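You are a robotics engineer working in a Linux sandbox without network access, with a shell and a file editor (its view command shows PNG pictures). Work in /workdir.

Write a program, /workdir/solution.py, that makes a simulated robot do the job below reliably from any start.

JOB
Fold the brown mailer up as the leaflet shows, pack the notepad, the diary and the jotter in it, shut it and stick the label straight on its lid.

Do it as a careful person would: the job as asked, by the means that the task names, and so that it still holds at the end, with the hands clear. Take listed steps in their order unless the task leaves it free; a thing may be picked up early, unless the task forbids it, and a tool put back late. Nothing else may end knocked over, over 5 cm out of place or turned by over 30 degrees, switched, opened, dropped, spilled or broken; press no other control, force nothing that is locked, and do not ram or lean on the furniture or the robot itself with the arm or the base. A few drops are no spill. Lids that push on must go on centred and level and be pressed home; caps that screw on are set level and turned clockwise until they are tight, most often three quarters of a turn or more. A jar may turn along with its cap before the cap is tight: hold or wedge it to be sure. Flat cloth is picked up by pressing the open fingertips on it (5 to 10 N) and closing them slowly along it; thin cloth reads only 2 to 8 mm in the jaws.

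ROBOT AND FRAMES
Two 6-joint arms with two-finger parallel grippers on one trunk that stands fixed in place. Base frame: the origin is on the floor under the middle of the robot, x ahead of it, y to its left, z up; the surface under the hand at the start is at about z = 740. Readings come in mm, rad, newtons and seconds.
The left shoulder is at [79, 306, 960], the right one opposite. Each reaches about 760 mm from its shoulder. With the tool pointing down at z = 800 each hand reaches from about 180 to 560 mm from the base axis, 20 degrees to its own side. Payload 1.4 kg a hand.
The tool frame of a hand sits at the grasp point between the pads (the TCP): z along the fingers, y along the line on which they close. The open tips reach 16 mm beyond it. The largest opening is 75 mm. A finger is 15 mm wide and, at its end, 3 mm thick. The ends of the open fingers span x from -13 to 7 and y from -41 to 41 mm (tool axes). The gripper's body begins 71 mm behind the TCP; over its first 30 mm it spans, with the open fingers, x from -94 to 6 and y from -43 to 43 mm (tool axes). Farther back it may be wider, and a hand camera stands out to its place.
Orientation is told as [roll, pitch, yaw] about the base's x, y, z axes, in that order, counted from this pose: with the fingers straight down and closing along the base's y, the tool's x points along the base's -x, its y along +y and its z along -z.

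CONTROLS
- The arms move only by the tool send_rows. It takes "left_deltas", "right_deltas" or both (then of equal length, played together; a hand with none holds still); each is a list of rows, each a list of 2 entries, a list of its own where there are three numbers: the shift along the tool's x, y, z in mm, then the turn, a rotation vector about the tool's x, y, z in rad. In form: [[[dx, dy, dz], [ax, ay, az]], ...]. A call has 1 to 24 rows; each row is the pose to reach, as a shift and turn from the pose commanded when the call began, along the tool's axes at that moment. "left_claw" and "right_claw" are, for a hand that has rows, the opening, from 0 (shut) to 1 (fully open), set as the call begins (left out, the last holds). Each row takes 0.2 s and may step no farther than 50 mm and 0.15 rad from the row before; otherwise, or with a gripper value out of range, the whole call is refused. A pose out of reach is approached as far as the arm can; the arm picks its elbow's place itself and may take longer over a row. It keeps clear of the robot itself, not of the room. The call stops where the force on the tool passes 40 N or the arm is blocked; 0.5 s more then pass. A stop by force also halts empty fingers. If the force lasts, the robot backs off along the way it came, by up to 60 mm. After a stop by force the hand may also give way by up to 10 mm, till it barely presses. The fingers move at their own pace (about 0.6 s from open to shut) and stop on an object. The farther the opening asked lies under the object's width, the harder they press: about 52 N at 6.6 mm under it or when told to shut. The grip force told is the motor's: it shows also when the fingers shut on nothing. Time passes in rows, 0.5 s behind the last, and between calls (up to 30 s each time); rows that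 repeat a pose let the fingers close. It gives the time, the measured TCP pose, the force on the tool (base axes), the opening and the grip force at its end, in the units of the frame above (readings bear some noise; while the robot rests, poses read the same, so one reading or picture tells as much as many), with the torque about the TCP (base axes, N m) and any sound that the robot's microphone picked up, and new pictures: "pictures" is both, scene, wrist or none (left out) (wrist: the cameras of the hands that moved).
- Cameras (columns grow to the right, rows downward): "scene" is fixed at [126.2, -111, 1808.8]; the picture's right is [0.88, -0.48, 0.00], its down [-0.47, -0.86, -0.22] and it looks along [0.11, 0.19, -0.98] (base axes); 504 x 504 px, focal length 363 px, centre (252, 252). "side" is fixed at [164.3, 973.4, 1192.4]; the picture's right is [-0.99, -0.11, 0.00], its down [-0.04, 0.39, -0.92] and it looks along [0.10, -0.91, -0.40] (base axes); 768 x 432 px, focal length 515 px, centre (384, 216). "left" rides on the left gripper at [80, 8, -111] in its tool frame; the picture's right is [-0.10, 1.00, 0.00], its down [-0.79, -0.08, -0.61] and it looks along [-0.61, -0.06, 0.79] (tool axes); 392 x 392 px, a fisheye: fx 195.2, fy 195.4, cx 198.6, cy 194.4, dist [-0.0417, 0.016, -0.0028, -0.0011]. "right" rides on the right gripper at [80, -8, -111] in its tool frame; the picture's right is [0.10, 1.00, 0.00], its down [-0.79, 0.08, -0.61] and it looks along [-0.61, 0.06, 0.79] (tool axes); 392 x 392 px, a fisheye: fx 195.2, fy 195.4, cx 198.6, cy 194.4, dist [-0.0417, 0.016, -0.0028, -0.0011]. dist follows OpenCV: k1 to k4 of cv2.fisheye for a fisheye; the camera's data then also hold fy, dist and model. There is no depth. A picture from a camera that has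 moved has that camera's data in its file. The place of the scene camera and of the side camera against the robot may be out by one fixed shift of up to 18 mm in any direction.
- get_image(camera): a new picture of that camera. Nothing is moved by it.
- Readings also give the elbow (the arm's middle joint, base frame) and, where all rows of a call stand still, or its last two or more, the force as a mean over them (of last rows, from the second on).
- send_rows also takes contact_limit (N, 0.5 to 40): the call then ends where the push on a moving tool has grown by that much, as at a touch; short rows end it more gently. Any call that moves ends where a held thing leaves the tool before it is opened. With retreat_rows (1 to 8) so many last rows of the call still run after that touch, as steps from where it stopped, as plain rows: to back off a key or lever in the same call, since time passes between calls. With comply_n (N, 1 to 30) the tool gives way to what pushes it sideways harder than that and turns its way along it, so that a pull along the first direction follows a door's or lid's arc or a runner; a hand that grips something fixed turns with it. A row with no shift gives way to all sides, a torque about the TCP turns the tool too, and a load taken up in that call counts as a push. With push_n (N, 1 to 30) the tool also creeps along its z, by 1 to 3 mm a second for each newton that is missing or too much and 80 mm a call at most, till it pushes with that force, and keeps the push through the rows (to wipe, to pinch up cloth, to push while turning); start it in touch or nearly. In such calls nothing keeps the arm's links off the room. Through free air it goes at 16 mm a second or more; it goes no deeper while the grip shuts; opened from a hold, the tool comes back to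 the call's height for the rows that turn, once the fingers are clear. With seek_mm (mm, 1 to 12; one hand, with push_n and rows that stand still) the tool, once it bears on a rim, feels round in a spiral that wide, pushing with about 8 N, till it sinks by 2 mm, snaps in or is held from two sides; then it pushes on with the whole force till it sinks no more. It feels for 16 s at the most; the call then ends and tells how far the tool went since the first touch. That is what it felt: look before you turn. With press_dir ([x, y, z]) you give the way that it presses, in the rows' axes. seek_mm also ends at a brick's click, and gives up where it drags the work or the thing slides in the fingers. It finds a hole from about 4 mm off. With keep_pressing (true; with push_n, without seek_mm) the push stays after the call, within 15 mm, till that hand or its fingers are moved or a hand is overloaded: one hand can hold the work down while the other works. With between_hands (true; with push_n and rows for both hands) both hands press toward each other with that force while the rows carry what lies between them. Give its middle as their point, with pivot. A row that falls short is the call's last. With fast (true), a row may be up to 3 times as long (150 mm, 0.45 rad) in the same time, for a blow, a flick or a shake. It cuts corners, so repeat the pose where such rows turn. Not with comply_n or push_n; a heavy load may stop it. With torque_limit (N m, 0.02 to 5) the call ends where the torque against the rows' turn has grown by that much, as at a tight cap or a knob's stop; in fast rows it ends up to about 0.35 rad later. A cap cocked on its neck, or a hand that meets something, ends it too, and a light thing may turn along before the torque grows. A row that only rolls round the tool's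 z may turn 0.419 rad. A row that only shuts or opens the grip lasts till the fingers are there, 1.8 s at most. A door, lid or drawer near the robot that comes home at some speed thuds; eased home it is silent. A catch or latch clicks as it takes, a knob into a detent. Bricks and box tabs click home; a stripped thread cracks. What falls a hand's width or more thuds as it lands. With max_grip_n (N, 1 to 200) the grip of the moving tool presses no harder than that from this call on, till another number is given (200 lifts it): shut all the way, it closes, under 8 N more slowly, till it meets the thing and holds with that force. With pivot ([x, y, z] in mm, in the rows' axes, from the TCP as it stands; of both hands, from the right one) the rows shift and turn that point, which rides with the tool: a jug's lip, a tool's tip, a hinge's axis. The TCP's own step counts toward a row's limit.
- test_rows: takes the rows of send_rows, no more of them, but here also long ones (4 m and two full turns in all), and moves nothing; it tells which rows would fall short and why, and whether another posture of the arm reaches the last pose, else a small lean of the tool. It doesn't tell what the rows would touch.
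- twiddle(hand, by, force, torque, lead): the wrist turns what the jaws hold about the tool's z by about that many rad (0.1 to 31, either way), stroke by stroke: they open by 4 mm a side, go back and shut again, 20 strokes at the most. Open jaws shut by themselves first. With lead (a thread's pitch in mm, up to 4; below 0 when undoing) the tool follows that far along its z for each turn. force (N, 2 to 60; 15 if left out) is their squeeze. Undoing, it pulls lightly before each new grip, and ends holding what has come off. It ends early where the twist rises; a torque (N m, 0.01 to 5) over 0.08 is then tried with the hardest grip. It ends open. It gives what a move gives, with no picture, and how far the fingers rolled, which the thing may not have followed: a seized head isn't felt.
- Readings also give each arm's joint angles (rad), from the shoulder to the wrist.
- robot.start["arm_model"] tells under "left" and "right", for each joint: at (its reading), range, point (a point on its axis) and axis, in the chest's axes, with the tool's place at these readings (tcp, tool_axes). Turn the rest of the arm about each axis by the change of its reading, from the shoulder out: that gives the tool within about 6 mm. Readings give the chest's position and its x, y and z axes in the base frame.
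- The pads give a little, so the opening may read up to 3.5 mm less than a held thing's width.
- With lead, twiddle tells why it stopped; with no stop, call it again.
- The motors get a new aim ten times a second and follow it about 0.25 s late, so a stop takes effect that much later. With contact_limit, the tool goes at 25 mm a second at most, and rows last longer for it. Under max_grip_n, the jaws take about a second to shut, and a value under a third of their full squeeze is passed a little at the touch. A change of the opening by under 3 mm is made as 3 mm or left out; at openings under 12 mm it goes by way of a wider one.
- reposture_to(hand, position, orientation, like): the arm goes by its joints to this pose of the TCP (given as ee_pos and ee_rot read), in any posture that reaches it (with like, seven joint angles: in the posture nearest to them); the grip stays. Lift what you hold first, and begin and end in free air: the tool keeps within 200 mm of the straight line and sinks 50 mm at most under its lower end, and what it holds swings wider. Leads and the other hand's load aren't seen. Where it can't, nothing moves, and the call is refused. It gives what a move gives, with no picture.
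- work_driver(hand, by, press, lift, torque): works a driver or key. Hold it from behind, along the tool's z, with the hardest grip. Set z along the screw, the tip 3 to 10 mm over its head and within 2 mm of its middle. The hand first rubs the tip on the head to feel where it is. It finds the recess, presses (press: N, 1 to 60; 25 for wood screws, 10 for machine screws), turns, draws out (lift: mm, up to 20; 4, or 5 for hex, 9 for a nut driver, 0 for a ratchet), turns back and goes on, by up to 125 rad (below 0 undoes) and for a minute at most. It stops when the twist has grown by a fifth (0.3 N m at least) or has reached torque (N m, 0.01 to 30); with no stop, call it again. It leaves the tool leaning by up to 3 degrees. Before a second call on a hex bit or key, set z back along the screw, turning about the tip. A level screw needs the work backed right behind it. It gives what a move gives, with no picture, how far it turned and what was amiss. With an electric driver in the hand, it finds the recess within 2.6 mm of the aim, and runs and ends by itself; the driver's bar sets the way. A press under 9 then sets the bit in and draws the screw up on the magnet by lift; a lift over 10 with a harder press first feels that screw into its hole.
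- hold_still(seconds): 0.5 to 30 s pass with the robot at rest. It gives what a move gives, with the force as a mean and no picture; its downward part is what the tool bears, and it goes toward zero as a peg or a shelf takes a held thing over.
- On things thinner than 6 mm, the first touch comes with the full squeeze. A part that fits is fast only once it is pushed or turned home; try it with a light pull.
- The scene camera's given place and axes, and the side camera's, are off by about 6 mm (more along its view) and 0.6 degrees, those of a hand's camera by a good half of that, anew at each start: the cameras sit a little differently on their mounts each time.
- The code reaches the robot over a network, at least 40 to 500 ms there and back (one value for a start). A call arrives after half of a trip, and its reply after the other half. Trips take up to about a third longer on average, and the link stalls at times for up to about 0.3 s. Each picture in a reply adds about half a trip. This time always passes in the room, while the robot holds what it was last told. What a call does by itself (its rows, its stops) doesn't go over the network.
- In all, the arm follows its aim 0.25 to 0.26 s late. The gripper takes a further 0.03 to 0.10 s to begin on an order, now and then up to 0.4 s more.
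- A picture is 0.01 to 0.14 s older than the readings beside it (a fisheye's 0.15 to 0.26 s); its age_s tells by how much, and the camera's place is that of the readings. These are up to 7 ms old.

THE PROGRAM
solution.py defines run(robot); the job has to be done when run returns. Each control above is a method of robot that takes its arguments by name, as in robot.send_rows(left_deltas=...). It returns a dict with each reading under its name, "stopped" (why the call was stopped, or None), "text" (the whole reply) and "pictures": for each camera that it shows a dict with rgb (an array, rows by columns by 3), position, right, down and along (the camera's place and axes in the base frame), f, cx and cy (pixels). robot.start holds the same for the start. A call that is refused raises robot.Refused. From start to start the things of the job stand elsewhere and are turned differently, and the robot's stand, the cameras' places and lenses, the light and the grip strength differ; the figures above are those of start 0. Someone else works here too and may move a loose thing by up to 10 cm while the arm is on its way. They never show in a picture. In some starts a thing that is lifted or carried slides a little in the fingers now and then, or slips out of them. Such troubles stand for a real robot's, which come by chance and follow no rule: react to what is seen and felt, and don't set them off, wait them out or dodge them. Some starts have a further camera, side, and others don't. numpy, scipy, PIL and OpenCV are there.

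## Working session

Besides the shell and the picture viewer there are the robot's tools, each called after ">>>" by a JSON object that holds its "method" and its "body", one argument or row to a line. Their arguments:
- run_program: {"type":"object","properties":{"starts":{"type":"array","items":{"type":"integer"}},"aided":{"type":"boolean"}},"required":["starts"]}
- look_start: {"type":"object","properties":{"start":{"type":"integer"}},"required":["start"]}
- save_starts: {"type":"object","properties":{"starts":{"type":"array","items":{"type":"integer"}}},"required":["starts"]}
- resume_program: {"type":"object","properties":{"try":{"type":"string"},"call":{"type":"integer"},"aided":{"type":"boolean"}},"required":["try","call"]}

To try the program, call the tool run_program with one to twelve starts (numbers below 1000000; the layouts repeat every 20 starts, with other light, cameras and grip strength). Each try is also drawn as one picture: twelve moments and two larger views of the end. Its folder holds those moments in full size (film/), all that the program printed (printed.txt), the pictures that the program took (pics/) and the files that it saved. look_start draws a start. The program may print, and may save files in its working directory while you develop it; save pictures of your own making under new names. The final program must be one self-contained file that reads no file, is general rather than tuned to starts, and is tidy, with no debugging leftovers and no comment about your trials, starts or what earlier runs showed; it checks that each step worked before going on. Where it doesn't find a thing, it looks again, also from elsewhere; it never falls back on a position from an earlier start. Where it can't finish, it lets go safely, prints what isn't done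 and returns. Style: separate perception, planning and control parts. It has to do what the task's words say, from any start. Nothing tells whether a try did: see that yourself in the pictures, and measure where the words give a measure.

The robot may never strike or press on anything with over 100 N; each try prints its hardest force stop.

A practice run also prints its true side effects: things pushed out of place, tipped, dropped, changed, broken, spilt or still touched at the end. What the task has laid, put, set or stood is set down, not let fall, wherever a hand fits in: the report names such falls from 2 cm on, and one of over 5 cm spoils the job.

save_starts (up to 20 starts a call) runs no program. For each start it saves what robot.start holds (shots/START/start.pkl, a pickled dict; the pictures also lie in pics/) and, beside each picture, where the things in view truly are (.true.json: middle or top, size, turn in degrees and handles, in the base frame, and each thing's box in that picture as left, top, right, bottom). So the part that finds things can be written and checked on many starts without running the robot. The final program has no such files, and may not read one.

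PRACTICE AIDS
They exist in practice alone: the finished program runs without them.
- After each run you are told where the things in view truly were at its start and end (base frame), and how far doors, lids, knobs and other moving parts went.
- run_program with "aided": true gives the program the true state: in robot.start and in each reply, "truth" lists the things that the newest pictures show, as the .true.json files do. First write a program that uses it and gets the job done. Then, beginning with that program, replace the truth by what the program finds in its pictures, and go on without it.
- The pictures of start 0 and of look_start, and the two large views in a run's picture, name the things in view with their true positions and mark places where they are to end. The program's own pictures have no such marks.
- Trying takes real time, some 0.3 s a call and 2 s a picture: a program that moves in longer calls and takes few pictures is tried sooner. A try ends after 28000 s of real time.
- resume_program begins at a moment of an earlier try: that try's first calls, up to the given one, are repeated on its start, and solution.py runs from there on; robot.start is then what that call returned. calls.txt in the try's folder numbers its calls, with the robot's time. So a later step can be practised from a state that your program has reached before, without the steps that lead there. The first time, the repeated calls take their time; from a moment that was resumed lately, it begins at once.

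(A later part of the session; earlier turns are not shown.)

```bash
cd /workdir && cat src/g_worker.py src/l_run.py
```

```text
# =============================================================================
# The steps of the job
# =============================================================================

OUTER_PAD = fingertip(FULL_OPENING)


class Worker:
    """Moves that all steps share.

    Places are in the mailer's frame, told for the left hand and mirrored for the right.  A turn is the hand's
    yaw, then how far its fingers swing forward and inward.
    """

    def __init__(self, rig, scene):
        self.rig, self.scene = rig, scene

    @property
    def box(self):
        return self.scene.box

    @property
    def folds(self):
        return self.scene.folds

    def aim(self, hand, place, turn=(0, 0, 0), force=NO_FORCE, point=TIP, frame=None):
        s, frame = SIDE[hand], frame or self.box
        mirror = vec(1, s, 1)
        return Aim(frame(mirror * place), frame.R @ hand_axes(s * turn[0], turn[1], -s * turn[2]),
                   self.box.R @ (mirror * force), mirror * point)

    def by(self, hand, aim, shift):
        return aim.shifted(self.box.R @ (vec(1, SIDE[hand], 1) * shift))

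    def here(self, hand):
        arm = self.rig[hand]
        return self.box.inv()(arm.tip(arm.aim.point)) * (1, SIDE[hand], 1)

    def pinches(self, hand, layers=1):
        """Whether the fingers are shut on so many layers of card."""
        return CARD * (layers - 0.7) < self.rig[hand].width < CARD * (layers + 1)

    def touch(self, aims):
        """Set fingertips down gently where they are aimed."""
        self.rig.move({hand: aim.shifted((0, 0, 9)) for hand, aim in aims.items()}, speed=100)
        self.rig.move({hand: aim.shifted((0, 0, -3)) for hand, aim in aims.items()}, speed=15, rest=1)

    def press(self, hands, newtons):
        arms = [self.rig[hand] for hand in hands]
        self.rig.move({a.hand: Aim(a.tip(a.aim.point), a.aim.R, (0, 0, -newtons), a.aim.point) for a in arms})

    def hold(self, hand, place, turn, newtons):
        self.touch({hand: self.aim(hand, place, turn)})
        self.press([hand], newtons)

    def lift_off(self, hands, rise):
        aims = {hand: self.rig[hand].aim.relaxed() for hand in hands}
        self.rig.move({hand: [aim, aim.shifted((0, 0, rise))] for hand, aim in aims.items()})

    def let_go(self, hand, opening=30, back=60):
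        """Stop pressing, open the fingers and draw them back along themselves."""
        arm = self.rig[hand]
        self.rig.move({hand: arm.aim.relaxed()}, rest=1)
        self.rig.grip(hand, opening)
        self.rig.move({hand: arm.aim.shifted(-back * arm.aim.R[:, 2])})

    def braced(self, hand, aims, share=0.8, pull=0.0):
        """The working hand's aims, and those of the other hand, which holds the mailer against them."""
        holder = self.rig[OTHER[hand]].aim
        pushes = [-share * aim.force - pull * self.box.R[:, 0] for aim in aims]
        return {hand: aims, OTHER[hand]: [holder.shifted(0, (*push[:2], holder.force[2])) for push in pushes]}

    def slide(self, paths):
        """Take what the fingertips press on through these places, then make up for the arms' give."""
        rig, aims = self.rig, {}
        for hand, places in paths.items():
            aim = rig[hand].aim
            aims[hand] = [Aim(b, aim.R, aim.force + 2 * (b - a) / (np.linalg.norm(b - a) + 0.5))
                          for a, b in zip([aim.place, *places], places)]
        rig.move(aims, speed=60, rest=1)
        for _ in range(2):
            short = {hand: (places[-1] - rig[hand].tip()) * (1, 1, 0) for hand, places in paths.items()}
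            if max(map(np.linalg.norm, short.values())) > 3:
                rig.move({hand: rig[hand].aim.shifted(d) for hand, d in short.items()}, speed=40, rest=1)
        rig.move({hand: Aim(rig[hand].tip(), rig[hand].aim.R) for hand in paths})

    def drag(self, route, spot):
        """Slide the mailer through these poses, one fingertip of each hand pressing on this spot."""
        aims = {}
        for hand in HANDS:
            places = [pose(vec(1, SIDE[hand], 1) * spot) for pose in (self.box, *route)]
            R = plan_press(self.rig[hand].model, hand, places)
            if R is None:
                raise Failed("the mailer is out of reach")
            aims[hand] = Aim(places[0], R)
        self.rig.move({hand: self.rig[hand].route(aim.shifted((0, 0, 70))) for hand, aim in aims.items()},
                      claws=dict.fromkeys(HANDS, 0))
        self.touch(aims)
        self.press(HANDS, 6)
        held = {hand: self.box.inv()(self.rig[hand].aim.place) for hand in HANDS}
        self.slide({hand: [pose(held[hand]) for pose in sweep(self.box, *route)[1:]] for hand in HANDS})
        self.scene.box = route[-1]
        self.lift_off(HANDS, 70)

    def bring(self, goal, drag):
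        """Drag the mailer until it stands at the goal, closely if that can be had."""
        for tolerance in ((10, 4), (10, 4), (12, 5), (16, 7), (20, 10)):
            if self.stands_at(goal, *tolerance):
                return
            self.repeat("", LEFT, drag, lambda: True)
        if not self.stands_at(goal, 20, 10):
            raise Failed("the mailer does not slide into place")

    def stands_at(self, goal, distance=10.0, angle=4.0):
        shift, turn = self.box.gap(goal)
        return shift < distance and turn < np.radians(angle)

    def look_at(self, hand, point):
        """Pictures of a point from close above it."""
        arm = self.rig[hand]
        shoulder = arm.model.points[0]
        x, y = (point - shoulder)[:2]
        reach, heading = np.hypot(x, y), rz(np.degrees(np.arctan2(y, x)))
        place = (*(shoulder + np.clip(reach, 240, 530) * heading[:, 0])[:2], point[2] + 125)
        self.travel(hand, Aim(place, heading @ hand_axes(0, np.interp(reach, (340, 530), (0, 38)), 0)))
        return self.scene.look(hand, "scene")

    def travel(self, hand, aim, **options):
        self.rig.move({hand: self.rig[hand].route(aim)}, rest=1, **options)

    def step_aside(self, hand):
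        self.travel(hand, Aim((320, 330 * SIDE[hand], TABLE_Z + 200), hand_axes()))

    def back_off(self, hand):
        """Free a hand from whatever it touches and lift it clear."""
        arm = self.rig[hand]
        with suppress(Blocked):
            self.rig.move({hand: Aim(arm.tip(), arm.pose.R)})
            if 1 < arm.width < 12:
                self.rig.grip(hand, 25)
            out = arm.aim.shifted(np.maximum(-50 * arm.aim.R[:, 2], (min(0.0, 330 - arm.aim.place[0]), -50, -50)))
            self.rig.move({hand: [out, out.shifted((0, 0, np.clip(TABLE_Z + 130 - out.place[2], 0, 90)))]}, speed=100)
            if arm.adrift:
                self.rig.settle(hand)

    def repeat(self, what, hand, act, done, expected=None, tries=3):
        """Do something with a hand and look at the mailer, until it has worked."""
        other = self.rig[OTHER[hand]]
        for _ in range(tries):
            holding = other.aim
            try:
                act()
            except Blocked:
                if holding.force.any():
                    self.rig.move({other.hand: Aim(other.tip(holding.point), holding.R, holding.force, holding.point)})
                self.back_off(hand)
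                if not holding.force.any():
                    self.back_off(other.hand)
            self.scene.locate(expected)
            if done():
                return
        raise Failed(what)

    def fold(self, crease, least, hand, act, expected, tries=3):
        """Repeat a move until a crease is seen to be folded by at least so much."""
        self.repeat(f"the {crease} crease does not stay folded", hand, act, lambda: self.folds[crease] >= least,
                    expected, tries)


class Surveyor(Worker):
    """Finds the things, and calibrates the arms and the cameras on the flat blank."""

    LOOKOUTS = ((320, 330), (450, 300), (330, 450), (420, 170))
    VIEWS = (((0, 150, 130), (0, 0, 0)), ((-20, 130, 110), (-70, 0, 35)), ((70, 130, 110), (-25, 25, 20)),
             ((10, 130, 100), (30, 0, 40)), ((-30, 170, 110), (-50, -10, 5)), ((30, 100, 100), (0, 10, 15)))
    CLOSE_VIEWS = (((20, 100, 40), (-45, 15, 25)), ((0, 90, 35), (0, 0, 10)))

    def survey(self):
        scene = self.scene
        pictures = self.calibrate() or self.calibrate()
        if not pictures:
            raise Failed("the flat mailer is not found lying still")
        for count, more in enumerate(self.look_round()):
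            pictures += more
            scene.books = {book: find_book(pictures, book) for book in BOOKS}
            scene.label = find_label(pictures)
            if count and scene.label and all(scene.books.values()):
                outlines = [laid(self.box, panel[3]) for panel in PANELS.values()]
                scene.table = FreeTable(pictures, outlines + [footprint(p, BOOK + 8) for p in scene.books.values()])
                return
        raise Failed("not found: " + ", ".join(n for n, p in {**scene.books, "label": scene.label}.items() if not p))

    def look_round(self):
        for x, y in self.LOOKOUTS:
            self.rig.move({hand: self.rig[hand].route(Aim((x, y * SIDE[hand], TABLE_Z + 200), hand_axes()))
                           for hand in HANDS}, rest=1, claws=dict.fromkeys(HANDS, 0))
            yield self.scene.look("scene", *HANDS)

    def calibrate(self):
        """Gives the hand cameras' pictures, or None if the blank is not seen or has been moved meanwhile."""
        rig, scene, first = self.rig, self.scene, []
        for more in self.look_round():
            first += more
            scene.box = find_blank(first)
            if scene.box:
                break
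        else:
            return None
        scene.calibration = calibration = Calibration({hand: rig[hand].model for hand in HANDS}, scene.box)
        calibration.add(first[-3:-2])
        x, y = np.clip(scene.box.p[0], 330, 370), scene.box.p[1]
        pictures = []
        for views, frame in ((self.VIEWS, on_table(x, 0.6 * y, 0)), (self.CLOSE_VIEWS, on_table(x, y, 0))):
            for view in views:
                rig.move({hand: self.aim(hand, *view, frame=frame) for hand in HANDS}, rest=1)
                pictures += scene.look(*HANDS)
                calibration.add(pictures[-2:])
        calibration.add(first[-2:])
        self.lift_off(HANDS, 110)
        for picture in pictures:
            picture.pose = calibration.camera(picture)
        scene.box = calibration.mailer
        now, _, share = track(scene.look("scene"), [0.5], scene.box, scene.folds, (), 24)
        return pictures if share > 0.3 and self.stands_at(now, 5, 2) else None


# =============================================================================
# The job
# =============================================================================

STEPS = (("find the things", Surveyor, Surveyor.survey),
         ("slide the books out of the way", Packer, Packer.make_room),
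         ("lay the blank straight", BoxFolder, BoxFolder.place_blank),
         ("raise the back wall", BoxFolder, BoxFolder.raise_back_wall),
         ("raise the front wall", BoxFolder, BoxFolder.raise_front_wall),
         ("fold the ears in", BoxFolder, BoxFolder.fold_ears),
         ("fold the right wall", BoxFolder, BoxFolder.fold_right_wall),
         ("fold the left wall", BoxFolder, BoxFolder.fold_left_wall),
         ("pack the books", Packer, Packer.pack),
         ("fold the lid's flaps", LidCloser, LidCloser.fold_flaps),
         ("shut the lid", LidCloser, LidCloser.shut),
         ("stick the label on", Labeller, Labeller.stick))


def run(robot):
    rig = Rig(robot)
    scene = Scene(rig)
    for index, (_, worker, step) in enumerate(STEPS):
        try:
            step(worker(rig, scene))
        except (Failed, robot.Refused) as trouble:
            print(f"Stopped: {trouble}.")
            print("Not done:", "; ".join(name for name, _, _ in STEPS[index:]) + ".")
            break
    else:
        print("The mailer is folded, packed, shut and labelled.")
    for hand in HANDS:
        with suppress(robot.Refused):
            Worker(rig, scene).back_off(hand)
```

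```bash
cd /workdir && cat src/h_folder.py
```

```text
SPLAYED_EAR = -41.0     # the angle to which the table bends the front ears back when their wall is overfolded


class BoxFolder(Worker):
    """Folds the flat blank up into an open box.

    A crease keeps only about half of the angle that it is bent by, so the panels are overfolded, and one hand
    holds the box while the other works.
    """

    def place_blank(self):
        self.scene.locate()
        stations = Stations(self.scene)
        self.bring(stations.raising,
                   lambda: self.drag(stations.route(self.box), (np.clip(350 - self.box.p[0], 0, 40), 145, CARD)))

    def raise_back_wall(self):
        def attempt():
            if self.folds["left wing"] < 9:
                self.fold("left wing", 9, LEFT, lambda: self.pry_wing(LEFT), {"left wing": 12}, tries=5)
            self.swing_lid_up(LEFT)

        self.fold("back", 32, LEFT, attempt, {"back": 45, "left wing": 14, "lid": 0})

    def raise_front_wall(self):
        def attempt():
            self.tip_back(LEFT)
            self.folds["tilt"] = self.folds["back"] - 2
            self.scene.locate()
            self.catch_front_wall(RIGHT)
            self.bend_front_wall(RIGHT, Stations(self.scene).folding)

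        self.fold("front", 40, RIGHT, attempt, {"front": 52, "tilt": 0})
        self.folds.update({f"{hand} front ear": SPLAYED_EAR for hand in HANDS})
        self.fold("front", 74, LEFT, lambda: self.overfold_front_wall(LEFT), {"front": 85})

    def fold_ears(self):
        for hand in HANDS:
            if hand == RIGHT:
                self.repeat("the front wall is not caught", LEFT, lambda: self.take_front_wall(LEFT),
                            lambda: self.pinches(LEFT), {"front": 90})
                self.lift_off([RIGHT], 90)
                self.rig.move({RIGHT: self.aim(RIGHT, (-40, 200, 130), (20, 5, 20))})
                self.scene.locate({"back": self.folds["back"]})
            for wall in ("front", "back"):
                ear = f"{hand} {wall} ear"
                self.fold(ear, 60, hand, lambda: self.fold_ear(hand, wall), {ear: 88, wall: self.folds[wall]})

    def fold_right_wall(self):
        self.fold("right outer", 25, RIGHT, lambda: self.raise_side(RIGHT), {"right outer": 40, "back": self.folds["back"]})
        self.hold_floor(RIGHT)
        self.let_go(LEFT)
        self.rig.move({LEFT: self.aim(LEFT, (-30, 180, 170), (-45, 10, 40))})
        self.scene.locate({"back": self.folds["back"]})
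        self.repeat("the lid is not caught", LEFT, lambda: self.take_lid(LEFT),
                    lambda: self.pinches(LEFT) and self.folds["back"] > 78, {"back": 88, "lid": 2})
        self.lift_off([RIGHT], 120)
        self.rig.move({RIGHT: [self.aim(RIGHT, place, (0, 10, 42)) for place in ((-25, 200, 150), (-15, 228, 95))]})
        self.scene.locate({"right outer": self.folds["right outer"]})
        self.rig.move({RIGHT: self.aim(RIGHT, (-12, 218, 64), (0, 10, 42))})
        self.lock_side(RIGHT, self.folds["right outer"], 5)
        self.release_lid(LEFT)
        self.scene.locate({"back": 85, "left wing": 0})

    def fold_left_wall(self):
        stations = Stations(self.scene)
        self.under_flap(LEFT, stations.rolling)
        self.lock_side(LEFT, 30, 0)
        self.let_go(LEFT, 30, 80)
        self.scene.locate({"back": 90})
        self.carry(RIGHT, stations.packing)
        self.let_go(RIGHT, 30, 80)
        self.step_aside(RIGHT)
        self.scene.locate({f"{hand} {crease}": self.folds[f"{hand} {crease}"] for hand in HANDS for crease in ("outer", "inner")})
        if min(self.folds[f"{hand} {crease}"] for hand in HANDS for crease in ("outer", "inner")) < 80:
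            raise Failed("a side wall has sprung open")
        self.scene.lock({"front": 90.0, "back": 90.0, **{f"{hand} {crease}": angle for hand in HANDS
                                                         for crease, angle in LOCKED_SIDE.items()}})

    # ---- Back wall -----------------------------------------------------------

    def pry_wing(self, hand):
        """Lift the lid's wing off the table by the friction of one fingertip pushed against its edge."""
        rig, holder, turn = self.rig, OTHER[hand], (0, 5, 15)
        radius, preload, out, up = 48.5, 9.0, vec(0, 1, 0), vec(0, 0, 1)
        rig.move({holder: self.aim(holder, (165, 50, 50), (0, 10, 20)),
                  hand: self.aim(hand, (180, 160, 50), turn, point=OUTER_PAD)}, claws={hand: FULL_OPENING, holder: 0}, rest=1)
        self.hold(holder, (165, 50, CARD), (0, 10, 20), 22)
        self.scene.locate()
        self.touch({hand: self.aim(hand, (180, 152, 0), turn, point=OUTER_PAD)})
        start = self.here(hand)
        start[1] = 144
        rig.move(self.braced(hand, [self.aim(hand, start, turn, -push * out - 3.5 * up, OUTER_PAD) for push in (5, 5, preload)]),
                 speed=10, rest=1)
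        crease, aims = self.here(hand) - radius * out, []
        for rise in np.r_[0, 0, np.cumsum(np.minimum(np.linspace(0.8, 5, 40), 3.0))][:25]:
            _, radial, tangent = rx(min(np.degrees(rise / radius), 55)).T
            aims.append(self.aim(hand, crease + radius * radial, turn,
                                 -preload * radial + 2 * min(rise / 6, 1) * tangent, OUTER_PAD))
        rig.move(self.braced(hand, aims))
        away = self.aim(hand, crease + (radius + 18) * radial, turn, point=OUTER_PAD)
        rig.move(self.braced(hand, [aims[-1].relaxed(), away]), speed=100)
        self.lift_off([holder], 60)

    def on_lid(self, hand, angle, radius, v, turn, moment=0.0, gap=1.5, point=TIP, roll=False):
        """A fingertip on the lid's outer face while the back wall stands at this angle; the hand may roll with it."""
        radial, _, tangent = ry(-angle).T
        aim = self.aim(hand, vec(59, v, CARD / 2) + radius * radial - gap * tangent, turn, moment / radius * tangent, point)
        aim.R = aim.R @ rz(roll * SIDE[hand] * min(angle, 90))
        return aim

    def swing_lid_up(self, hand):
        """Slip a finger under the raised wing and on under the lid, and swing lid and back wall up together."""
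        rig, holder, flat, held = self.rig, OTHER[hand], (0, 0, 60), (-90, 22, 25)
        spot = max(-42, 295 - self.box.p[0]), 0
        rig.move({hand: self.aim(hand, (185, 165, 40), flat, point=OUTER_PAD), holder: self.aim(holder, (*spot, 50), held)},
                 claws={hand: FULL_OPENING, holder: 0})
        self.hold(holder, (*spot, CARD), held, 22)
        rig.move({hand: [self.aim(hand, place, flat, point=OUTER_PAD) for place in ((185, 160, 6), (185, 135, 5))]}, speed=50)
        rig.move(self.braced(hand, [self.aim(hand, (185, v, 5), flat, force, OUTER_PAD) for v, force in (
            (115, (0, -2, 1)), (98, (0, -2.5, 1.5)), (82, (0, -2.5, 1.5)))]), speed=30, rest=1)
        rig.move(self.braced(hand, [
            self.on_lid(hand, angle, radius, v, flat, moment, point=OUTER_PAD, roll=True) for angle, radius, moment, v in (
                (8, 125, 250, 82), (15, 123, 400, 82), (30, 120, 420, 82), (45, 118, 420, 82), (60, 116, 420, 82),
                (75, 116, 420, 82), (90, 116, 400, 82), (107, 116, 380, 82), (90, 120, 200, 82), (70, 124, 50, 82),
                (50, 128, 0, 82), (42, 128, 0, 175))]), speed=100, rest=1)
        self.lift_off([holder], 60)

    # ---- Front wall ----------------------------------------------------------

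    def wall(self, name, angle, tilt=0.0):
        """The frame in which the front or back wall, at this crease angle, stands upright."""
        return panel_poses({name: angle}, tipped(self.box, tilt))[name] @ panel_poses({name: 90})[name].inv()

    def tip_back(self, hand):
        """Press the raised lid down, so that the floor and the front wall rise off the table."""
        turn = (-90, 25, 35)
        self.rig.move({hand: [self.aim(hand, (60, 200, 160), (-45, 10, 45)), self.aim(hand, (0, 170, 175), turn),
                              self.aim(hand, (10, 60, 175), turn)],
                       OTHER[hand]: self.aim(OTHER[hand], (-50, 260, 170), (-90, 20, 15))})
        self.rig.move({hand: [self.on_lid(hand, angle, 175, 60, turn, gap=-4) for angle in (85, 68, 50, 35, 22)]},
                      speed=120, rest=1)

    def catch_front_wall(self, hand):
        frame, turn = self.wall("front", self.folds["front"], self.folds["tilt"]), (-90, 0, 20)
        self.rig.move({hand: self.aim(hand, (-59, 70, 85), turn, frame=frame)}, claws={hand: 45})
        self.rig.move({hand: self.aim(hand, (-59, 60, 34), turn, frame=frame)}, speed=80, rest=1)
        self.rig.grip(hand, 0, 8, max_grip_n=30)
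        if not self.pinches(hand):
            raise Blocked("the front wall is not caught")

    def bend_front_wall(self, hand, goal):
        """Crease the pinched front wall by pressing the floor back onto the table, and take the blank to the goal."""
        rig, other, turn, tilt = self.rig, OTHER[hand], (-90, 0, 20), self.folds["tilt"]
        rig.move({other: [self.by(other, rig[other].aim, (0, 60, 40)), self.aim(other, (60, 250, 150), (-60, 10, 40))]})
        rig.move({hand: [self.aim(hand, (-59, 60, 34), turn, (0, 0, -7), frame=self.wall("front", 100 * s, tilt * (1 - s)))
                         for s in (0.2, 0.5, 0.8, 1.0)]}, speed=80, rest=1)
        self.scene.locate({"front": 99, "tilt": 0})
        grip = vec(-59, *self.here(hand)[1:])
        rig.move({hand: [self.aim(hand, grip + (0, 0, 2), turn, frame=self.box.toward(goal, s)) for s in (0, 0.5, 1)]
                  + [self.aim(hand, grip, turn, (0, 0, -3), frame=goal)]}, speed=80, rest=1)
        self.scene.box = goal
        self.scene.locate({"front": 90})
        rig.move({hand: self.aim(hand, grip, turn, (0, 0, -2), frame=self.wall("front", 60))})
        self.let_go(hand)

    def overfold_front_wall(self, hand):
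        """Press the front wall nearly flat, so that it springs back to upright; the other hand stays on the floor."""
        rig, holder, held = self.rig, OTHER[hand], (-90, 0, 42)

        def on(angle, moment=0.0, gap=2.0, turn=(0, 0, 25)):
            backward, _, tangent = ry(angle).T
            radius = np.interp(angle, (110, 145), (40, 46))
            return self.aim(hand, vec(-59, 24, CARD / 2) - radius * backward - gap * tangent, turn,
                            moment / radius * (tangent + 0.3 * backward))

        under = (-85, 25, 25)
        over = [self.aim(hand, (-80, 130, 150), (-45, 10, 25)), self.aim(hand, (-112, 44, 100), under)]
        if rig[holder].aim.force.any():
            rig.move({hand: over}, claws={hand: 0})
        else:
            rig.move({holder: [self.aim(holder, (-10, 80, 90), held), self.aim(holder, (25, 55, 50), held)], hand: over},
                     claws=dict.fromkeys(HANDS, 0))
            self.hold(holder, (25, 55, CARD), held, 22)
        rig.move({hand: self.aim(hand, (-112, 24, 26), under)})
        rig.move(self.braced(hand, [on(*step) for step in (
            (48, 0, 14, under), (62, 50, 6, under), (80, 200, 5, (-85, 20, 25)), (98, 340, 6, (-60, 10, 25)),
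            (115, 400, 7, (-25, 0, 25)), (130, 460, 5), (145, 750), (157, 1050), (164, 1300))]), speed=80, rest=2)
        rig.move(self.braced(hand, [on(*step) for step in (
            (160, 600), (145, 400, 3), (125, 250, 5), (105, 80, 10), (90, 0, 25), (90, 0, 45))]), speed=80)
        rig.move({hand: self.aim(hand, (-100, 90, 100), (20, 0, 15))})

    def on_front_wall(self, hand, angle, force=NO_FORCE, rise=0.0, at=(36, 34)):
        return self.aim(hand, (-59, at[0], at[1] + rise), (-90, 0, 42), force, frame=self.wall("front", angle))

    def take_front_wall(self, hand):
        rig, angle = self.rig, self.folds["front"]
        rig.move({hand: [self.aim(hand, (-40, 130, 130), (-45, 10, 35)), self.on_front_wall(hand, angle, rise=50)]},
                 claws={hand: 30})
        rig.move({hand: self.on_front_wall(hand, angle)}, speed=80, rest=1)
        rig.grip(hand, 0, 7, max_grip_n=45)
        rig.move({hand: [self.on_front_wall(hand, angle, (0, 0, -8)), self.on_front_wall(hand, 90, (0, 0, -8))]}, rest=1)

    # ---- Ears ----------------------------------------------------------------

    def on_ear(self, hand, wall, angle, push=0.0):
        """A fingertip on the outer face of the ear of the front or back wall."""
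        s, t = (1 if wall == "back" else -1), np.radians(angle)
        radial, tangent = vec(-s * np.sin(t), np.cos(t), 0), vec(-s * np.cos(t), -np.sin(t), 0)
        lean = self.box.inv() @ self.wall(wall, self.folds[wall] - np.interp(angle, (90, 170), (0, 3.5 + 3.5 * s)))
        if wall == "back":
            turn = (0, np.interp(angle, (0, 95, 120), (10, 20, 22)), np.interp(angle, (20, 70, 160), (45, 38, 15)))
            gap = np.interp(angle, (0, 90, 150), (6, 2, 6))
        else:
            turn = (50, np.interp(angle, (-40, 0), (0, 5)), np.interp(angle, (-40, 95), (10, 25)))
            gap = 5
        return self.aim(hand, lean(vec(59 * s, 105, 32) + 39 * radial - gap * tangent), turn, push * lean.R @ tangent)

    def fold_ear(self, hand, wall):
        start = 0.0 if wall == "back" else SPLAYED_EAR
        if wall == "back":
            lean = self.box.inv() @ self.wall(wall, self.folds[wall])
            behind = [np.maximum(lean(place), (0, 0, 5.5)) for place in ((80, 144, 76), (78, 144, 40))]
            behind = [self.aim(hand, place, (0, 12, 45)) for place in behind]
            approach = [self.by(hand, behind[0], shift) for shift in ((-10, 45, 110), (0, 36, 36))]
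        else:
            behind = [self.on_ear(hand, wall, start - 22)]
            approach = [self.by(hand, behind[0], (0, 0, 70))]
        swing = [self.on_ear(hand, wall, angle, np.interp(angle - start, (0, 30, 100, 170), (0, 1.0, 1.6, 2.2)))
                 for angle in np.linspace(start, 176 if wall == "back" else 160, 9)]
        self.rig.move({hand: approach}, claws={hand: 0})
        self.rig.move({hand: behind + swing}, speed=100, rest=1)
        back = [self.on_ear(hand, wall, angle) for angle in (145, 125, 105, 85, 65)]
        self.rig.move({hand: back + [self.by(hand, back[-1], (0, 30, 70))]}, speed=100, rest=1)

    # ---- Side walls ----------------------------------------------------------

    def on_side(self, hand, angles, radius, u, turn, moment=0.0, drag=0.0, gap=4.5, point=TIP):
        """A fingertip on the inner wall's outer face, at the angles of the side's three creases."""
        place = vec(u, 108.2, CARD / 2)
        for angle, length in zip(np.cumsum(angles), (58.1, 6.9, radius)):
            _, radial, tangent = rx(angle).T
            place = place + length * radial
        force = moment / (radius + (65 if angles[1] < 10 else 7)) * (tangent + drag * radial)
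        return self.aim(hand, place - gap * tangent, turn, force, point)

    def raise_side(self, hand):
        """The other hand lifts the box by its front wall, so that a finger gets under the side flap and swings it up."""
        rig, holder, low = self.rig, OTHER[hand], (0, 8, 37)
        at = self.here(holder)[1:]
        rig.move({holder: self.on_front_wall(holder, 90, at=at)})
        rig.move({hand: [self.aim(hand, (-30, 240, 130), low), self.aim(hand, (-30, 240, 48), low)],
                  holder: self.on_front_wall(holder, 90, (0, 0, 1), rise=75, at=at)}, speed=120, rest=1)
        rig.move({hand: self.aim(hand, (-30, 196, 46), low)}, speed=80)
        swing = [self.on_side(hand, (angle, 0, 0), 34, u, turn, moment) for angle, u, turn, moment in (
            (30, -28, low, 200), (45, -24, low, 220), (65, -20, (0, 14, 40), 260), (88, -15, (0, 20, 35), 330))]
        rig.move({hand: swing[0], holder: self.on_front_wall(holder, 90, rise=-1, at=at)}, speed=80)
        rig.move({hand: swing[0], holder: self.on_front_wall(holder, 90, (0, 0, -18), at=at)}, rest=1)
        rig.move(self.braced(hand, swing), speed=100, rest=1)
        away = [self.aim(hand, (-22, 235, 85), low), self.aim(hand, (-22, 220, 170), low)]
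        rig.move(self.braced(hand, [aim.relaxed() for aim in swing[:0:-1]] + away), rest=1)

    def hold_floor(self, hand):
        turn = (0, 30, 20)
        self.rig.move({hand: [self.aim(hand, (-15, 130, 140), turn), self.aim(hand, (-14, 50, 90), turn)]}, claws={hand: 0})
        self.hold(hand, (-14, 50, CARD), turn, 18)

    def astride_lid(self, hand, angle, radius, v, opening, force=NO_FORCE):
        """The fork about the lid's side edge, its rear finger at the lid's outer face."""
        aim = self.on_lid(hand, angle, radius, v, (0, 0, 60), point=fingertip(opening), roll=True)
        slant = np.interp(self.box.p[1], (30, 150), (0, 22)) * np.interp(angle, (30, 85), (1, 0))
        return Aim(aim.place, rz(slant) @ aim.R, self.box.R @ force, aim.point)

    def take_lid(self, hand):
        """Pinch the lid from the side and hold the back wall upright by it."""
        rig, start = self.rig, self.folds["back"] - 9
        rig.move({hand: [self.aim(hand, (60, 200, 170), (-30, 0, 50)), self.astride_lid(hand, start, 122, 175, 56)]},
                 claws={hand: 56})
        rig.move({hand: self.astride_lid(hand, start, 120, 80, 56)}, speed=100)
        rig.move(self.braced(hand, [self.astride_lid(hand, angle, 108, 80, 56, push * ry(-angle)[:, 2])
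                                    for angle, push in ((start + 12, 0.5), (75, 2), (90, 3))]), speed=100)
        rig.move({hand: [self.astride_lid(hand, 90, 108, 80, opening, (-3, 0, 0)) for opening in (28, 3)]},
                 claws={hand: 0}, rest=5, max_grip_n=50)
        rig.move({hand: self.astride_lid(hand, 90, 108, 80, 3, (-5, 0, -22))}, rest=1)

    def release_lid(self, hand):
        """Let the lid go, and on the way out bend its raised wing back out of the side flap's way."""
        rig = self.rig
        rig.move({hand: rig[hand].aim.relaxed()}, rest=1)
        rig.grip(hand, 40)
        aim = rig[hand].aim
        rig.move({hand: [self.by(hand, aim, shift) for shift in ((0, 48, 10), (42, 48, 10), (42, 80, 10))]
                  + [self.aim(hand, (60, 190, 150), (-45, 10, 45))]}, speed=100, rest=1)

    def lock_side(self, hand, start, pull):
        """Swing the side flap up, roll its inner wall over the ears and click its tabs into the floor."""
        rig, finger, upright = self.rig, fingertip(-60), (0, 30, 0)

        def on(angles, radius, turn, *push):
            return self.on_side(hand, angles, radius, -12, turn, *push, point=finger)

        rig.move(self.braced(hand, [self.on_side(hand, (start, 0, 0), 42, -12, (0, 10, 42), 60),
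                                    self.on_side(hand, (62, 0, 0), 30, -12, (0, 20, 42), 180)], 0.6, pull), speed=80)
        rig.move(self.braced(hand, [on((88, 3, 3), 22, (0, 28, 35), 300, 0, 4.5)], 0.6, pull), claws={hand: 60}, rest=1)
        rig.move(self.braced(hand, [
            on((90, 25, 12), 22, (0, 30, 25), 220, 0.3, 4), on((90, 50, 14), 22, (0, 30, 15), 240, 0.3, 3),
            on((90, 75, 16), 20, (0, 30, 5), 250, 0.4, 2), on((90, 90, 20), 18, upright, 260, 0.4, 1.5),
            self.aim(hand, (-8, 75, 32), upright, (0, 2, -3), finger),
            self.aim(hand, (-8, 76, 25), upright, (0, 2, -2), finger)], 0.6, pull), speed=50, rest=1)
        clicks = rig.clicks
        rig.move({hand: self.aim(hand, (-8, 105, 22), upright)}, claws={hand: 0}, rest=5, max_grip_n=200)
        rig.move({hand: self.aim(hand, self.here(hand), upright, (0, 0, -25))}, claws={hand: 0})
        for squeeze in (14, 10, 8, 6, 4):
            if rig.clicks < clicks + 2:
                rig.grip(hand, 0, 4, max_grip_n=squeeze)
        rig.move({hand: rig[hand].aim.shifted(0, (0, 0, -10))}, rest=1)
        if rig.clicks == clicks:
            raise Failed(f"the {hand} wall does not click into the floor")
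        self.scene.lock({f"{hand} {crease}": angle for crease, angle in LOCKED_SIDE.items()})

    def under_flap(self, hand, goal):
        """The other hand tilts the box by its finished wall, so that a finger gets under the flat flap."""
        rig, holder, low, turn = self.rig, OTHER[hand], (0, 10, 45), (0, 25, 0)
        rig.move({holder: rig[holder].aim.relaxed()}, rest=1)
        rig.grip(holder, 25)
        rig.move({holder: self.aim(holder, (-5, 105, 30), turn)}, rest=1)
        rig.grip(holder, 0, 4, max_grip_n=200)
        grip = self.here(holder)

        def held(roll, force=NO_FORCE):
            frame = self.box @ about(vec(0, -110 * SIDE[hand], 0), rx(SIDE[hand] * roll))
            return self.aim(holder, grip, turn, force, frame=frame)

        rig.move({holder: held(0)})
        self.scene.box = goal
        rig.move({holder: [held(0, (0, 0, -2)), held(15, (0, 0, -4))],
                  hand: [self.aim(hand, (-12, 250, 150), low), self.aim(hand, (-12, 245, 50), low)]}, claws={hand: 0}, rest=1)
        rig.move({hand: self.aim(hand, (-12, 198, 46), low)}, speed=80)
        rig.move({hand: self.on_side(hand, (30, 0, 0), 34, -12, low, 200), holder: held(0, (0, 0, -20))}, speed=60, rest=1)

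    def carry(self, hand, goal):
        """Slide the box to the goal by the wall that this hand pinches."""
        arm = self.rig[hand]
        held = self.box.inv() @ Pose(arm.tip(), arm.aim.R)
        aims = [Aim(pose.p + (0, 0, 3), pose.R) for pose in (self.box.toward(goal, s) @ held for s in (0, 0.5, 1))]
        self.rig.move({hand: aims + [aims[-1].shifted((0, 0, -3), (0, 0, -3))]}, speed=80, rest=1)
        self.scene.box = goal
```

```bash
cd /workdir && cat src/i_packer.py src/j_lid.py src/k_label.py
```

```text
class Packer(Worker):
    """Slides the books out of the mailer's way and, later, stacks them in it; the left hand does both."""

    def others(self, book, among=BOOKS):
        return [self.scene.books[name] for name in among if name != book]

    def grasp(self, book, among=BOOKS):
        return plan_grasp(self.rig[LEFT].model, self.scene.books[book], self.others(book, among))

    def sight(self, book, pictures=None):
        """Find a book again, searching for it if need be; tells whether it lay where it was thought to be."""
        before = self.scene.books[book]
        found = find_book(pictures, book) if pictures else None
        for point in (before.p, *((x, y, before.p[2]) for x, y in ((450, 330), (300, 330), (560, 230), (430, 480)))):
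            found = found or find_book(self.look_at(LEFT, vec(*point)), book)
        if not found:
            raise Failed(f"the {book} is not found")
        self.scene.books[book] = found
        return np.linalg.norm(found.p - before.p) < 12 and abs(wrap(found.yaw - before.yaw, 180)) < 10

    def make_room(self):
        scene, stations = self.scene, Stations(self.scene)

        def room(points, at_goal=True):
            return stations.room_for_books(self.box, points) if at_goal else clearance(BLANK_PATCHES, [self.box], points)

        for _ in range(10):
            books = [b for b in BOOKS if room(footprint(scene.books[b], BOOK)) < 10 or not self.grasp(b)]
            if not books:
                return
            self.slide_one(books, BOOKS, room)
        raise Failed("the books cannot be got out of the way")

    def slide_one(self, books, among, room):
        """Slide the one of these books that has the freest way."""
        scene = self.scene
        plans = {b: plan_slide(self.rig[LEFT].model, scene.books[b], self.others(b, among), scene.table, room) for b in books}
        book = min(books, key=lambda b: plans[b][2] if plans[b] else np.inf)
        if not plans[book]:
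            raise Failed(f"the {book} is out of reach")
        if not self.sight(book):
            return
        goal, R, _ = plans[book]
        top = Aim(scene.books[book].p, R)
        try:
            self.travel(LEFT, top.shifted((0, 0, 50)), claws={LEFT: 0})
            self.touch({LEFT: top})
            self.press([LEFT], 5)
            self.slide({LEFT: [vec(*goal[:2], self.rig[LEFT].aim.place[2])]})
            self.lift_off([LEFT], 50)
        except Blocked:
            self.back_off(LEFT)
        scene.books[book] = Pose(goal, scene.books[book].R)
        self.sight(book)

    def pack(self):
        for layer, book in enumerate(BOOKS):
            for _ in range(4):
                try:
                    self.stow(self.fetch(book, BOOKS[layer:]), layer)
                except Blocked:
                    self.set_down()
                if self.lies_packed(book, layer):
                    break
            else:
                raise Failed(f"the {book} does not get into the mailer")

    def fetch(self, book, among):
        """Pick a book up; gives the hand's lean."""
        rig = self.rig
        self.sight(book)
        for _ in range(6):
            grasp = self.grasp(book, among)
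            if not grasp:
                self.slide_one([book], among, lambda points, _: clearance([patch(-70, 70, -120, 150)], [self.box], points))
                continue
            self.travel(LEFT, book_aim(*grasp, 110), claws={LEFT: FULL_OPENING})
            if self.sight(book, self.scene.look(LEFT)):
                break
        else:
            raise Failed(f"the {book} cannot be taken")
        pose, lean = grasp
        seen = self.scene.books[book]
        pose = Pose(seen.p, pose.R @ rz(wrap(seen.yaw - pose.yaw, 180)))
        rig.move({LEFT: book_aim(pose, lean, 26)}, rest=1)
        rig.move({LEFT: book_aim(pose, lean, 4)}, speed=30, rest=1)
        rig.grip(LEFT, 0, 6, max_grip_n=45)
        if abs(rig[LEFT].width - BOOK[1]) > 6:
            raise Blocked(f"the {book} is not between the fingers")
        rig.move({LEFT: book_aim(pose, lean, 28)}, speed=60)
        return lean

    def in_box(self, lean, u, v, z, force=NO_FORCE):
        """The hand with a book across the box, tilted so that the gripper keeps off the upright lid."""
        return Aim(self.box((u, v, z)), self.box.R @ ry(-8) @ rz(-90) @ hand_axes(0, lean, 0), force, BOOK_GRIP)

    def stow(self, lean, layer):
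        rig, rest = self.rig, 8 + BOOK[2] * layer
        self.travel(LEFT, self.in_box(lean, -15, 215, 32))
        self.scene.locate()
        rig.move({LEFT: [self.in_box(lean, *place, 76) for place in ((-15, 200), (-15, 60), (-6, 0))]}, speed=150, rest=1)
        rig.move({LEFT: self.in_box(lean, 0, 0, rest + 17)}, speed=80)
        rig.move({LEFT: [self.in_box(lean, 0, 0, rest + 1), self.in_box(lean, 0, 0, rest, (0, 0, -2))]}, speed=25, rest=1)
        rig.grip(LEFT, 63, 2)
        rig.move({LEFT: [self.in_box(lean, 0, 0, rest + 4), self.in_box(lean, -12, 0, 95)]}, speed=80)
        rig.move({LEFT: self.in_box(lean, -20, 20, 125)}, rest=1)

    def set_down(self):
        """After a stop: put a book that is still held down below the hand, and clear the hand."""
        rig, arm = self.rig, self.rig[LEFT]
        with suppress(Blocked):
            if abs(arm.width - BOOK[1]) < 6:
                rig.move({LEFT: arm.aim.shifted((0, 0, TABLE_Z + 2 - arm.aim.place[2]))}, speed=25, contact_limit=8)
        with suppress(Blocked):
            rig.grip(LEFT, 68)
        self.back_off(LEFT)

    def lies_packed(self, book, layer):
        inside = table_grid(6, (-24, 25), (-40, 41), CARD + BOOK[2] * (layer + 1))
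        picture = self.scene.look(LEFT)[0]
        seen = picture.at(cover(picture, book), self.box(inside)).mean()
        self.rig.move({LEFT: self.in_box(0, -25, 215, 130)})
        return seen > 0.3


class LidCloser(Worker):
    """Folds the lid's tuck flap and wings and shuts the lid with all three inside."""

    def fold_flaps(self):
        self.scene.locate({"lid": self.folds["lid"]})
        self.repeat("the lid is not caught", LEFT, lambda: self.pinch_lid(LEFT), lambda: self.pinches(LEFT))
        self.fold("tuck", 60, RIGHT, lambda: self.fold_tuck(RIGHT), {"tuck": 74})
        for hand in (RIGHT, LEFT):
            self.repeat(f"the {hand} wing does not fold", hand, lambda: self.fold_wing(hand), lambda: self.pinches(hand, 2))
            self.folds[f"{hand} wing"] = 172.0
            self.leave_lid(OTHER[hand])
        self.leave_lid(LEFT)
        self.scene.locate({"left wing": 102, "right wing": 102, "tuck": self.folds["tuck"], "lid": 1})

    def shut(self):
        def attempt():
            self.hold_rim(LEFT)
            self.swing_lid_down(RIGHT)
            self.let_go(LEFT, 0, 60)

        self.fold("lid", 82, RIGHT, attempt, {"lid": 90})

    def at_lid_edge(self, hand, u, v, force=NO_FORCE, opening=0.0, z=106):
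        """The fork from the side at the upright lid, closing along u, its webs turned away from the tuck flap."""
        return self.aim(hand, (u, v, z), (90, 0, 48), force, fingertip(opening))

    def pinch_lid(self, hand):
        rig = self.rig
        self.travel(hand, self.at_lid_edge(hand, 30, 200, z=160), claws={hand: 40})
        rig.move({hand: [self.at_lid_edge(hand, 57, 165, z=130), self.at_lid_edge(hand, 58, 80)]}, speed=120)
        rig.grip(hand, 0, 5, max_grip_n=200)
        rig.move({hand: self.at_lid_edge(hand, 58, 80, (0, 0, -12))}, rest=1)

    def fold_tuck(self, hand):
        """Crease the tuck flap and swing it over with one finger.

        It is left short of square, for it is its spring against the front wall that keeps the lid shut.
        """
        rig, hinge, opening = self.rig, vec(59, 0, 173.5), 64

        def on(angle, push, gap, radius):
            backward, _, radial = ry(-angle).T
            return self.aim(hand, hinge + (0, -5, 0) + radius * radial + gap * backward, (-90, 0, 45), -push * backward,
                            fingertip(-opening))

        def held(angle, radius=20):
            return self.aim(hand, hinge + (0, -5, radius), (-90, 0, 32), frame=self.box @ about(hinge, ry(-angle)))

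        self.travel(hand, self.aim(hand, (20, 150, 230), (-90, 10, 50)), claws={hand: 45})
        if self.folds["tuck"] < 25:
            rig.move({hand: self.aim(hand, (50, 40, 245), (-90, 5, 45))})
            rig.move({hand: held(0)}, speed=100)
            rig.grip(hand, 0, 4, max_grip_n=200)
            rig.move({hand: [held(angle) for angle in (30, 60, 82)]}, rest=1)
            rig.move({hand: held(45)})
            rig.grip(hand, 30, 2)
        rig.move({hand: [held(45, 70), self.by(hand, on(45, 0, 25, 34), (0, 10, 25))]}, claws={hand: opening})
        rig.move(self.braced(hand, [on(*step) for step in (
            (45, 0, 14, 34), (50, 3, 4, 34), (75, 7, 3, 32), (100, 7.5, 2, 30), (125, 7.5, 2, 30))]), speed=60, rest=1)
        back = [on(*step) for step in ((100, 2, 4, 30), (70, 0, 8, 32), (45, 0, 25, 34))]
        rig.move(self.braced(hand, back + [self.by(hand, back[-1], (0, 30, 25))]), speed=100, rest=1)

    def fold_wing(self, hand):
        """Swing the wing round with one finger, then squeeze it flat on the lid and keep hold of both."""
        rig, opening = self.rig, 64

        def on(angle, push, gap):
            backward, radial, _ = rz(angle).T
            u, v, _ = vec(59, 97.5, 0) + np.interp(angle, (75, 140), (37, 31)) * radial + gap * backward
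            return self.at_lid_edge(hand, u, v, push * (0.2 * radial - backward), opening)

        if self.here(hand)[2] > 170:
            rig.move({hand: self.aim(hand, (20, 170, 215), (-60, 5, 45))})
        self.travel(hand, self.at_lid_edge(hand, 20, 190, opening=opening, z=150), claws={hand: opening})
        rig.move({hand: [self.at_lid_edge(hand, 80, v, opening=opening, z=z) for v, z in ((168, 125), (134, 106))]}, speed=120)
        rig.move(self.braced(hand, [on(*step) for step in (
            (0, 0, 8), (25, 3.5, 4), (50, 4.5, 2), (75, 4.5, 2), (100, 4, 2), (125, 3.5, 2), (140, 3, 2))]), speed=80, rest=1)
        rig.move(self.braced(hand, [self.at_lid_edge(hand, 56, 72)]), claws={hand: 0}, rest=5, max_grip_n=200)
        rig.move({hand: self.at_lid_edge(hand, 56, 72, (0, 0, -8))}, rest=1)

    def leave_lid(self, hand):
        self.rig.move({hand: self.rig[hand].aim.relaxed()})
        self.rig.move({hand: [self.at_lid_edge(hand, 42, 78), self.at_lid_edge(hand, 38, 100),
                              self.at_lid_edge(hand, 38, 165, z=135)]}, claws={hand: 64}, speed=120)

    def hold_rim(self, hand):
        self.rig.move({hand: [self.aim(hand, (10, 170, 130), (0, 0, 60)), self.aim(hand, (15, 103, 90), (0, 0, 64))]},
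                      claws={hand: 0})
        self.hold(hand, (15, 102, 64), (0, 0, 64), 18)

    def swing_lid_down(self, hand):
        """Press the tuck flap against the wings, and take that corner down into the box wedged in the fork."""
        rig, hinge, start = self.rig, vec(59, 10, 59.5), max(self.folds["lid"], 0.0)

        def lean(lid):
            return np.interp(lid, (25, 70), (0, 22))

        def on_tuck(lid, tuck, radius, gap, opening, push=0.0, slant=0.0):
            backward, _, radial = ry(-lid - tuck).T
            place = hinge + 114 * ry(-lid)[:, 2] + radius * radial + gap * backward
            return self.aim(hand, place, (-90, lean(lid), 25), push * ry(-lid - tuck - slant)[:, 2], fingertip(-opening))

        def on_lid(lid, forward, opening, push):
            backward, _, radial = ry(-lid).T
            return self.aim(hand, hinge + 70 * radial + 2 * backward, (-90, forward, 25), (0, 0, -push), fingertip(opening))

        self.travel(hand, self.aim(hand, (20, 190, 230), (-90, 0, 40)), claws={hand: 54})
        rig.move({hand: on_tuck(start, 35, 40, 15, 54).shifted((0, 0, 20))})
        rig.move(self.braced(hand, [on_tuck(start, tuck, 40, gap, 54, push, 75) for tuck, gap, push in (
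            (45, 10, 0), (70, 3, 2), (95, 2, 4.5), (118, 2, 5.5))]), speed=60, rest=1)
        rig.move(self.braced(hand, [on_tuck(lid, 116, min(40, 47 * np.cos(np.radians(lid - lean(lid))) - 2), 1.5, 42, 6, 32)
                                    for lid in np.linspace(start, 76, 8)]), claws={hand: 42}, speed=50, rest=1, loose=True)
        rig.move(self.braced(hand, [on_lid(82, 5, 50, 7)]), claws={hand: 50}, rest=1, loose=True)
        rig.move(self.braced(hand, [on_lid(90, 0, FULL_OPENING, push) for push in (8, 16)]), claws={hand: FULL_OPENING}, rest=1, loose=True)
        self.lift_off([hand], 90)


class Labeller(Worker):
    """Takes the label off its feeder with the right hand and sticks it on the lid."""

    def stick(self):
        for _ in range(4):
            self.sight()
            hold, station = self.plan()
            if not self.stands_at(station):
                self.bring(station, lambda: self.drag([station], (0, 85, LABEL_PLACE.p[2])))
                continue
            try:
                self.take(hold)
                place = self.align(hold)
            except Blocked:
                self.put_back(hold)
                continue
            self.lay(hold, place)
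            self.dab()
            return self.inspect()
        raise Failed("the label cannot be taken")

    def sight(self):
        """Find the label again, from close above it."""
        scene = self.scene
        for _ in range(4):
            pictures = self.look_at(RIGHT, scene.label.p)
            rough = find_label(pictures) or scene.label
            found, drop = fit_rectangle(pictures[:1], rough, LABEL)
            moved = np.linalg.norm(found.p - scene.label.p) > 20
            scene.label = found
            if drop > 0.6 and not moved:
                return
        raise Failed("the label is not found")

    def plan(self):
        """A hold in which the label can be both taken and laid, and where the mailer has to stand for it."""
        rig, scene, model = self.rig, self.scene, self.rig[RIGHT].model
        holds = [hold for hold in label_holds(model, scene) if rig.can_follow(RIGHT, hold.taking(scene.label))]
        for station in label_stations(scene):
            for hold in holds:
                aims = hold.laying(station)
                if feasible(model, aims, 14, [Block(scene.feeder, FEEDER)]) and rig.can_follow(RIGHT, aims):
                    return hold, station
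        raise Failed("the label is out of reach")

    def take(self, hold):
        """Bring one finger under the label's overhanging end and close on it while rising."""
        rig, label = self.rig, self.scene.label
        self.travel(RIGHT, hold.aim(label, -60, 40, 40), claws={RIGHT: 40})
        rig.move({RIGHT: hold.aim(label, -54, -16, 40)}, speed=100)
        rig.move({RIGHT: hold.aim(label, hold.PINCH, -16, 40)}, speed=60, rest=1)
        rig.move({RIGHT: hold.aim(label, hold.PINCH + 1, -4, 16)}, claws={RIGHT: 16}, rest=2, max_grip_n=30)
        rig.move({RIGHT: hold.aim(label, hold.PINCH, 3)}, claws={RIGHT: 0}, rest=4)
        rig.move({RIGHT: [hold.aim(label, -33, 22), hold.aim(label, -40, hold.landing[1] + 15)]}, speed=60)

    def put_back(self, hold):
        """After a failed try: open the fingers where the label was taken, in case that they hold it."""
        rig, label = self.rig, self.scene.label
        self.back_off(LEFT)
        if rig[RIGHT].width < 3:
            self.travel(RIGHT, hold.over(label, 20))
            rig.move({RIGHT: hold.descent(label)}, speed=40)
            rig.move({RIGHT: [hold.aim(label, -31, -6, 24), hold.aim(label, -58, -6, 24)]}, claws={RIGHT: 24}, speed=30)
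        self.back_off(RIGHT)

    def align(self, hold):
        """Look at the label over the lid; gives the pose to lay it at, allowing for how it sits in the fingers."""
        self.travel(LEFT, self.aim(LEFT, (85, 85, 140), (80, 8, 50)), claws={LEFT: 0})
        self.travel(RIGHT, hold.over(self.box @ LABEL_PLACE, 33))
        self.scene.locate()
        meant = hold.carried(self.rig[RIGHT].pose)
        seen, drop = fit_rectangle(self.scene.look(LEFT), meant, LABEL)
        if drop < 0.4:
            raise Blocked("the label is not in the fingers")
        return self.box @ LABEL_PLACE @ seen.inv() @ meant

    def lay(self, hold, place):
        """Lower the label onto the lid, far end first, and let it go while the left hand holds it down."""
        rig, turn, spot = self.rig, (-30, 0, 35), LABEL_PLACE((20, 0, 0))
        self.travel(LEFT, self.aim(LEFT, (20, 90, 120), turn))
        rig.move({RIGHT: hold.over(place, 12)}, speed=80, rest=1)
        rig.move({RIGHT: hold.descent(place)}, speed=40, rest=1)
        rig.move({LEFT: self.aim(LEFT, spot + (0, 0, 40), turn)})
        self.hold(LEFT, spot, turn, 8)
        rig.move({RIGHT: hold.aim(place, -30, 6, 14)}, claws={RIGHT: 14}, rest=2)
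        rig.move({RIGHT: [hold.aim(place, -45, 6, 14), hold.aim(place, -70, 10, 14)]}, speed=30, rest=1)
        rig.move({RIGHT: hold.aim(place, -60, 80, 14)})
        self.step_aside(RIGHT)
        self.lift_off([LEFT], 15)

    def dab(self):
        """Press the label down from end to end."""
        for u in (0, -18, -36, 36):
            spot = LABEL_PLACE((u, 0, 0))
            self.rig.move({LEFT: self.aim(LEFT, spot + (0, 0, 15), (0, 0, 20))}, claws={LEFT: 0})
            self.hold(LEFT, spot, (0, 0, 20), 6)
            self.lift_off([LEFT], 15)
        self.lift_off([LEFT], 90)

    def inspect(self):
        self.scene.locate({"lid": 90})
        meant = self.box @ LABEL_PLACE
        seen, drop = fit_rectangle(self.scene.look(LEFT), meant, LABEL)
        if drop < 0.4 or abs(seen.yaw - meant.yaw) > 6:
            raise Failed("the label is not seen to lie straight on the lid")
```

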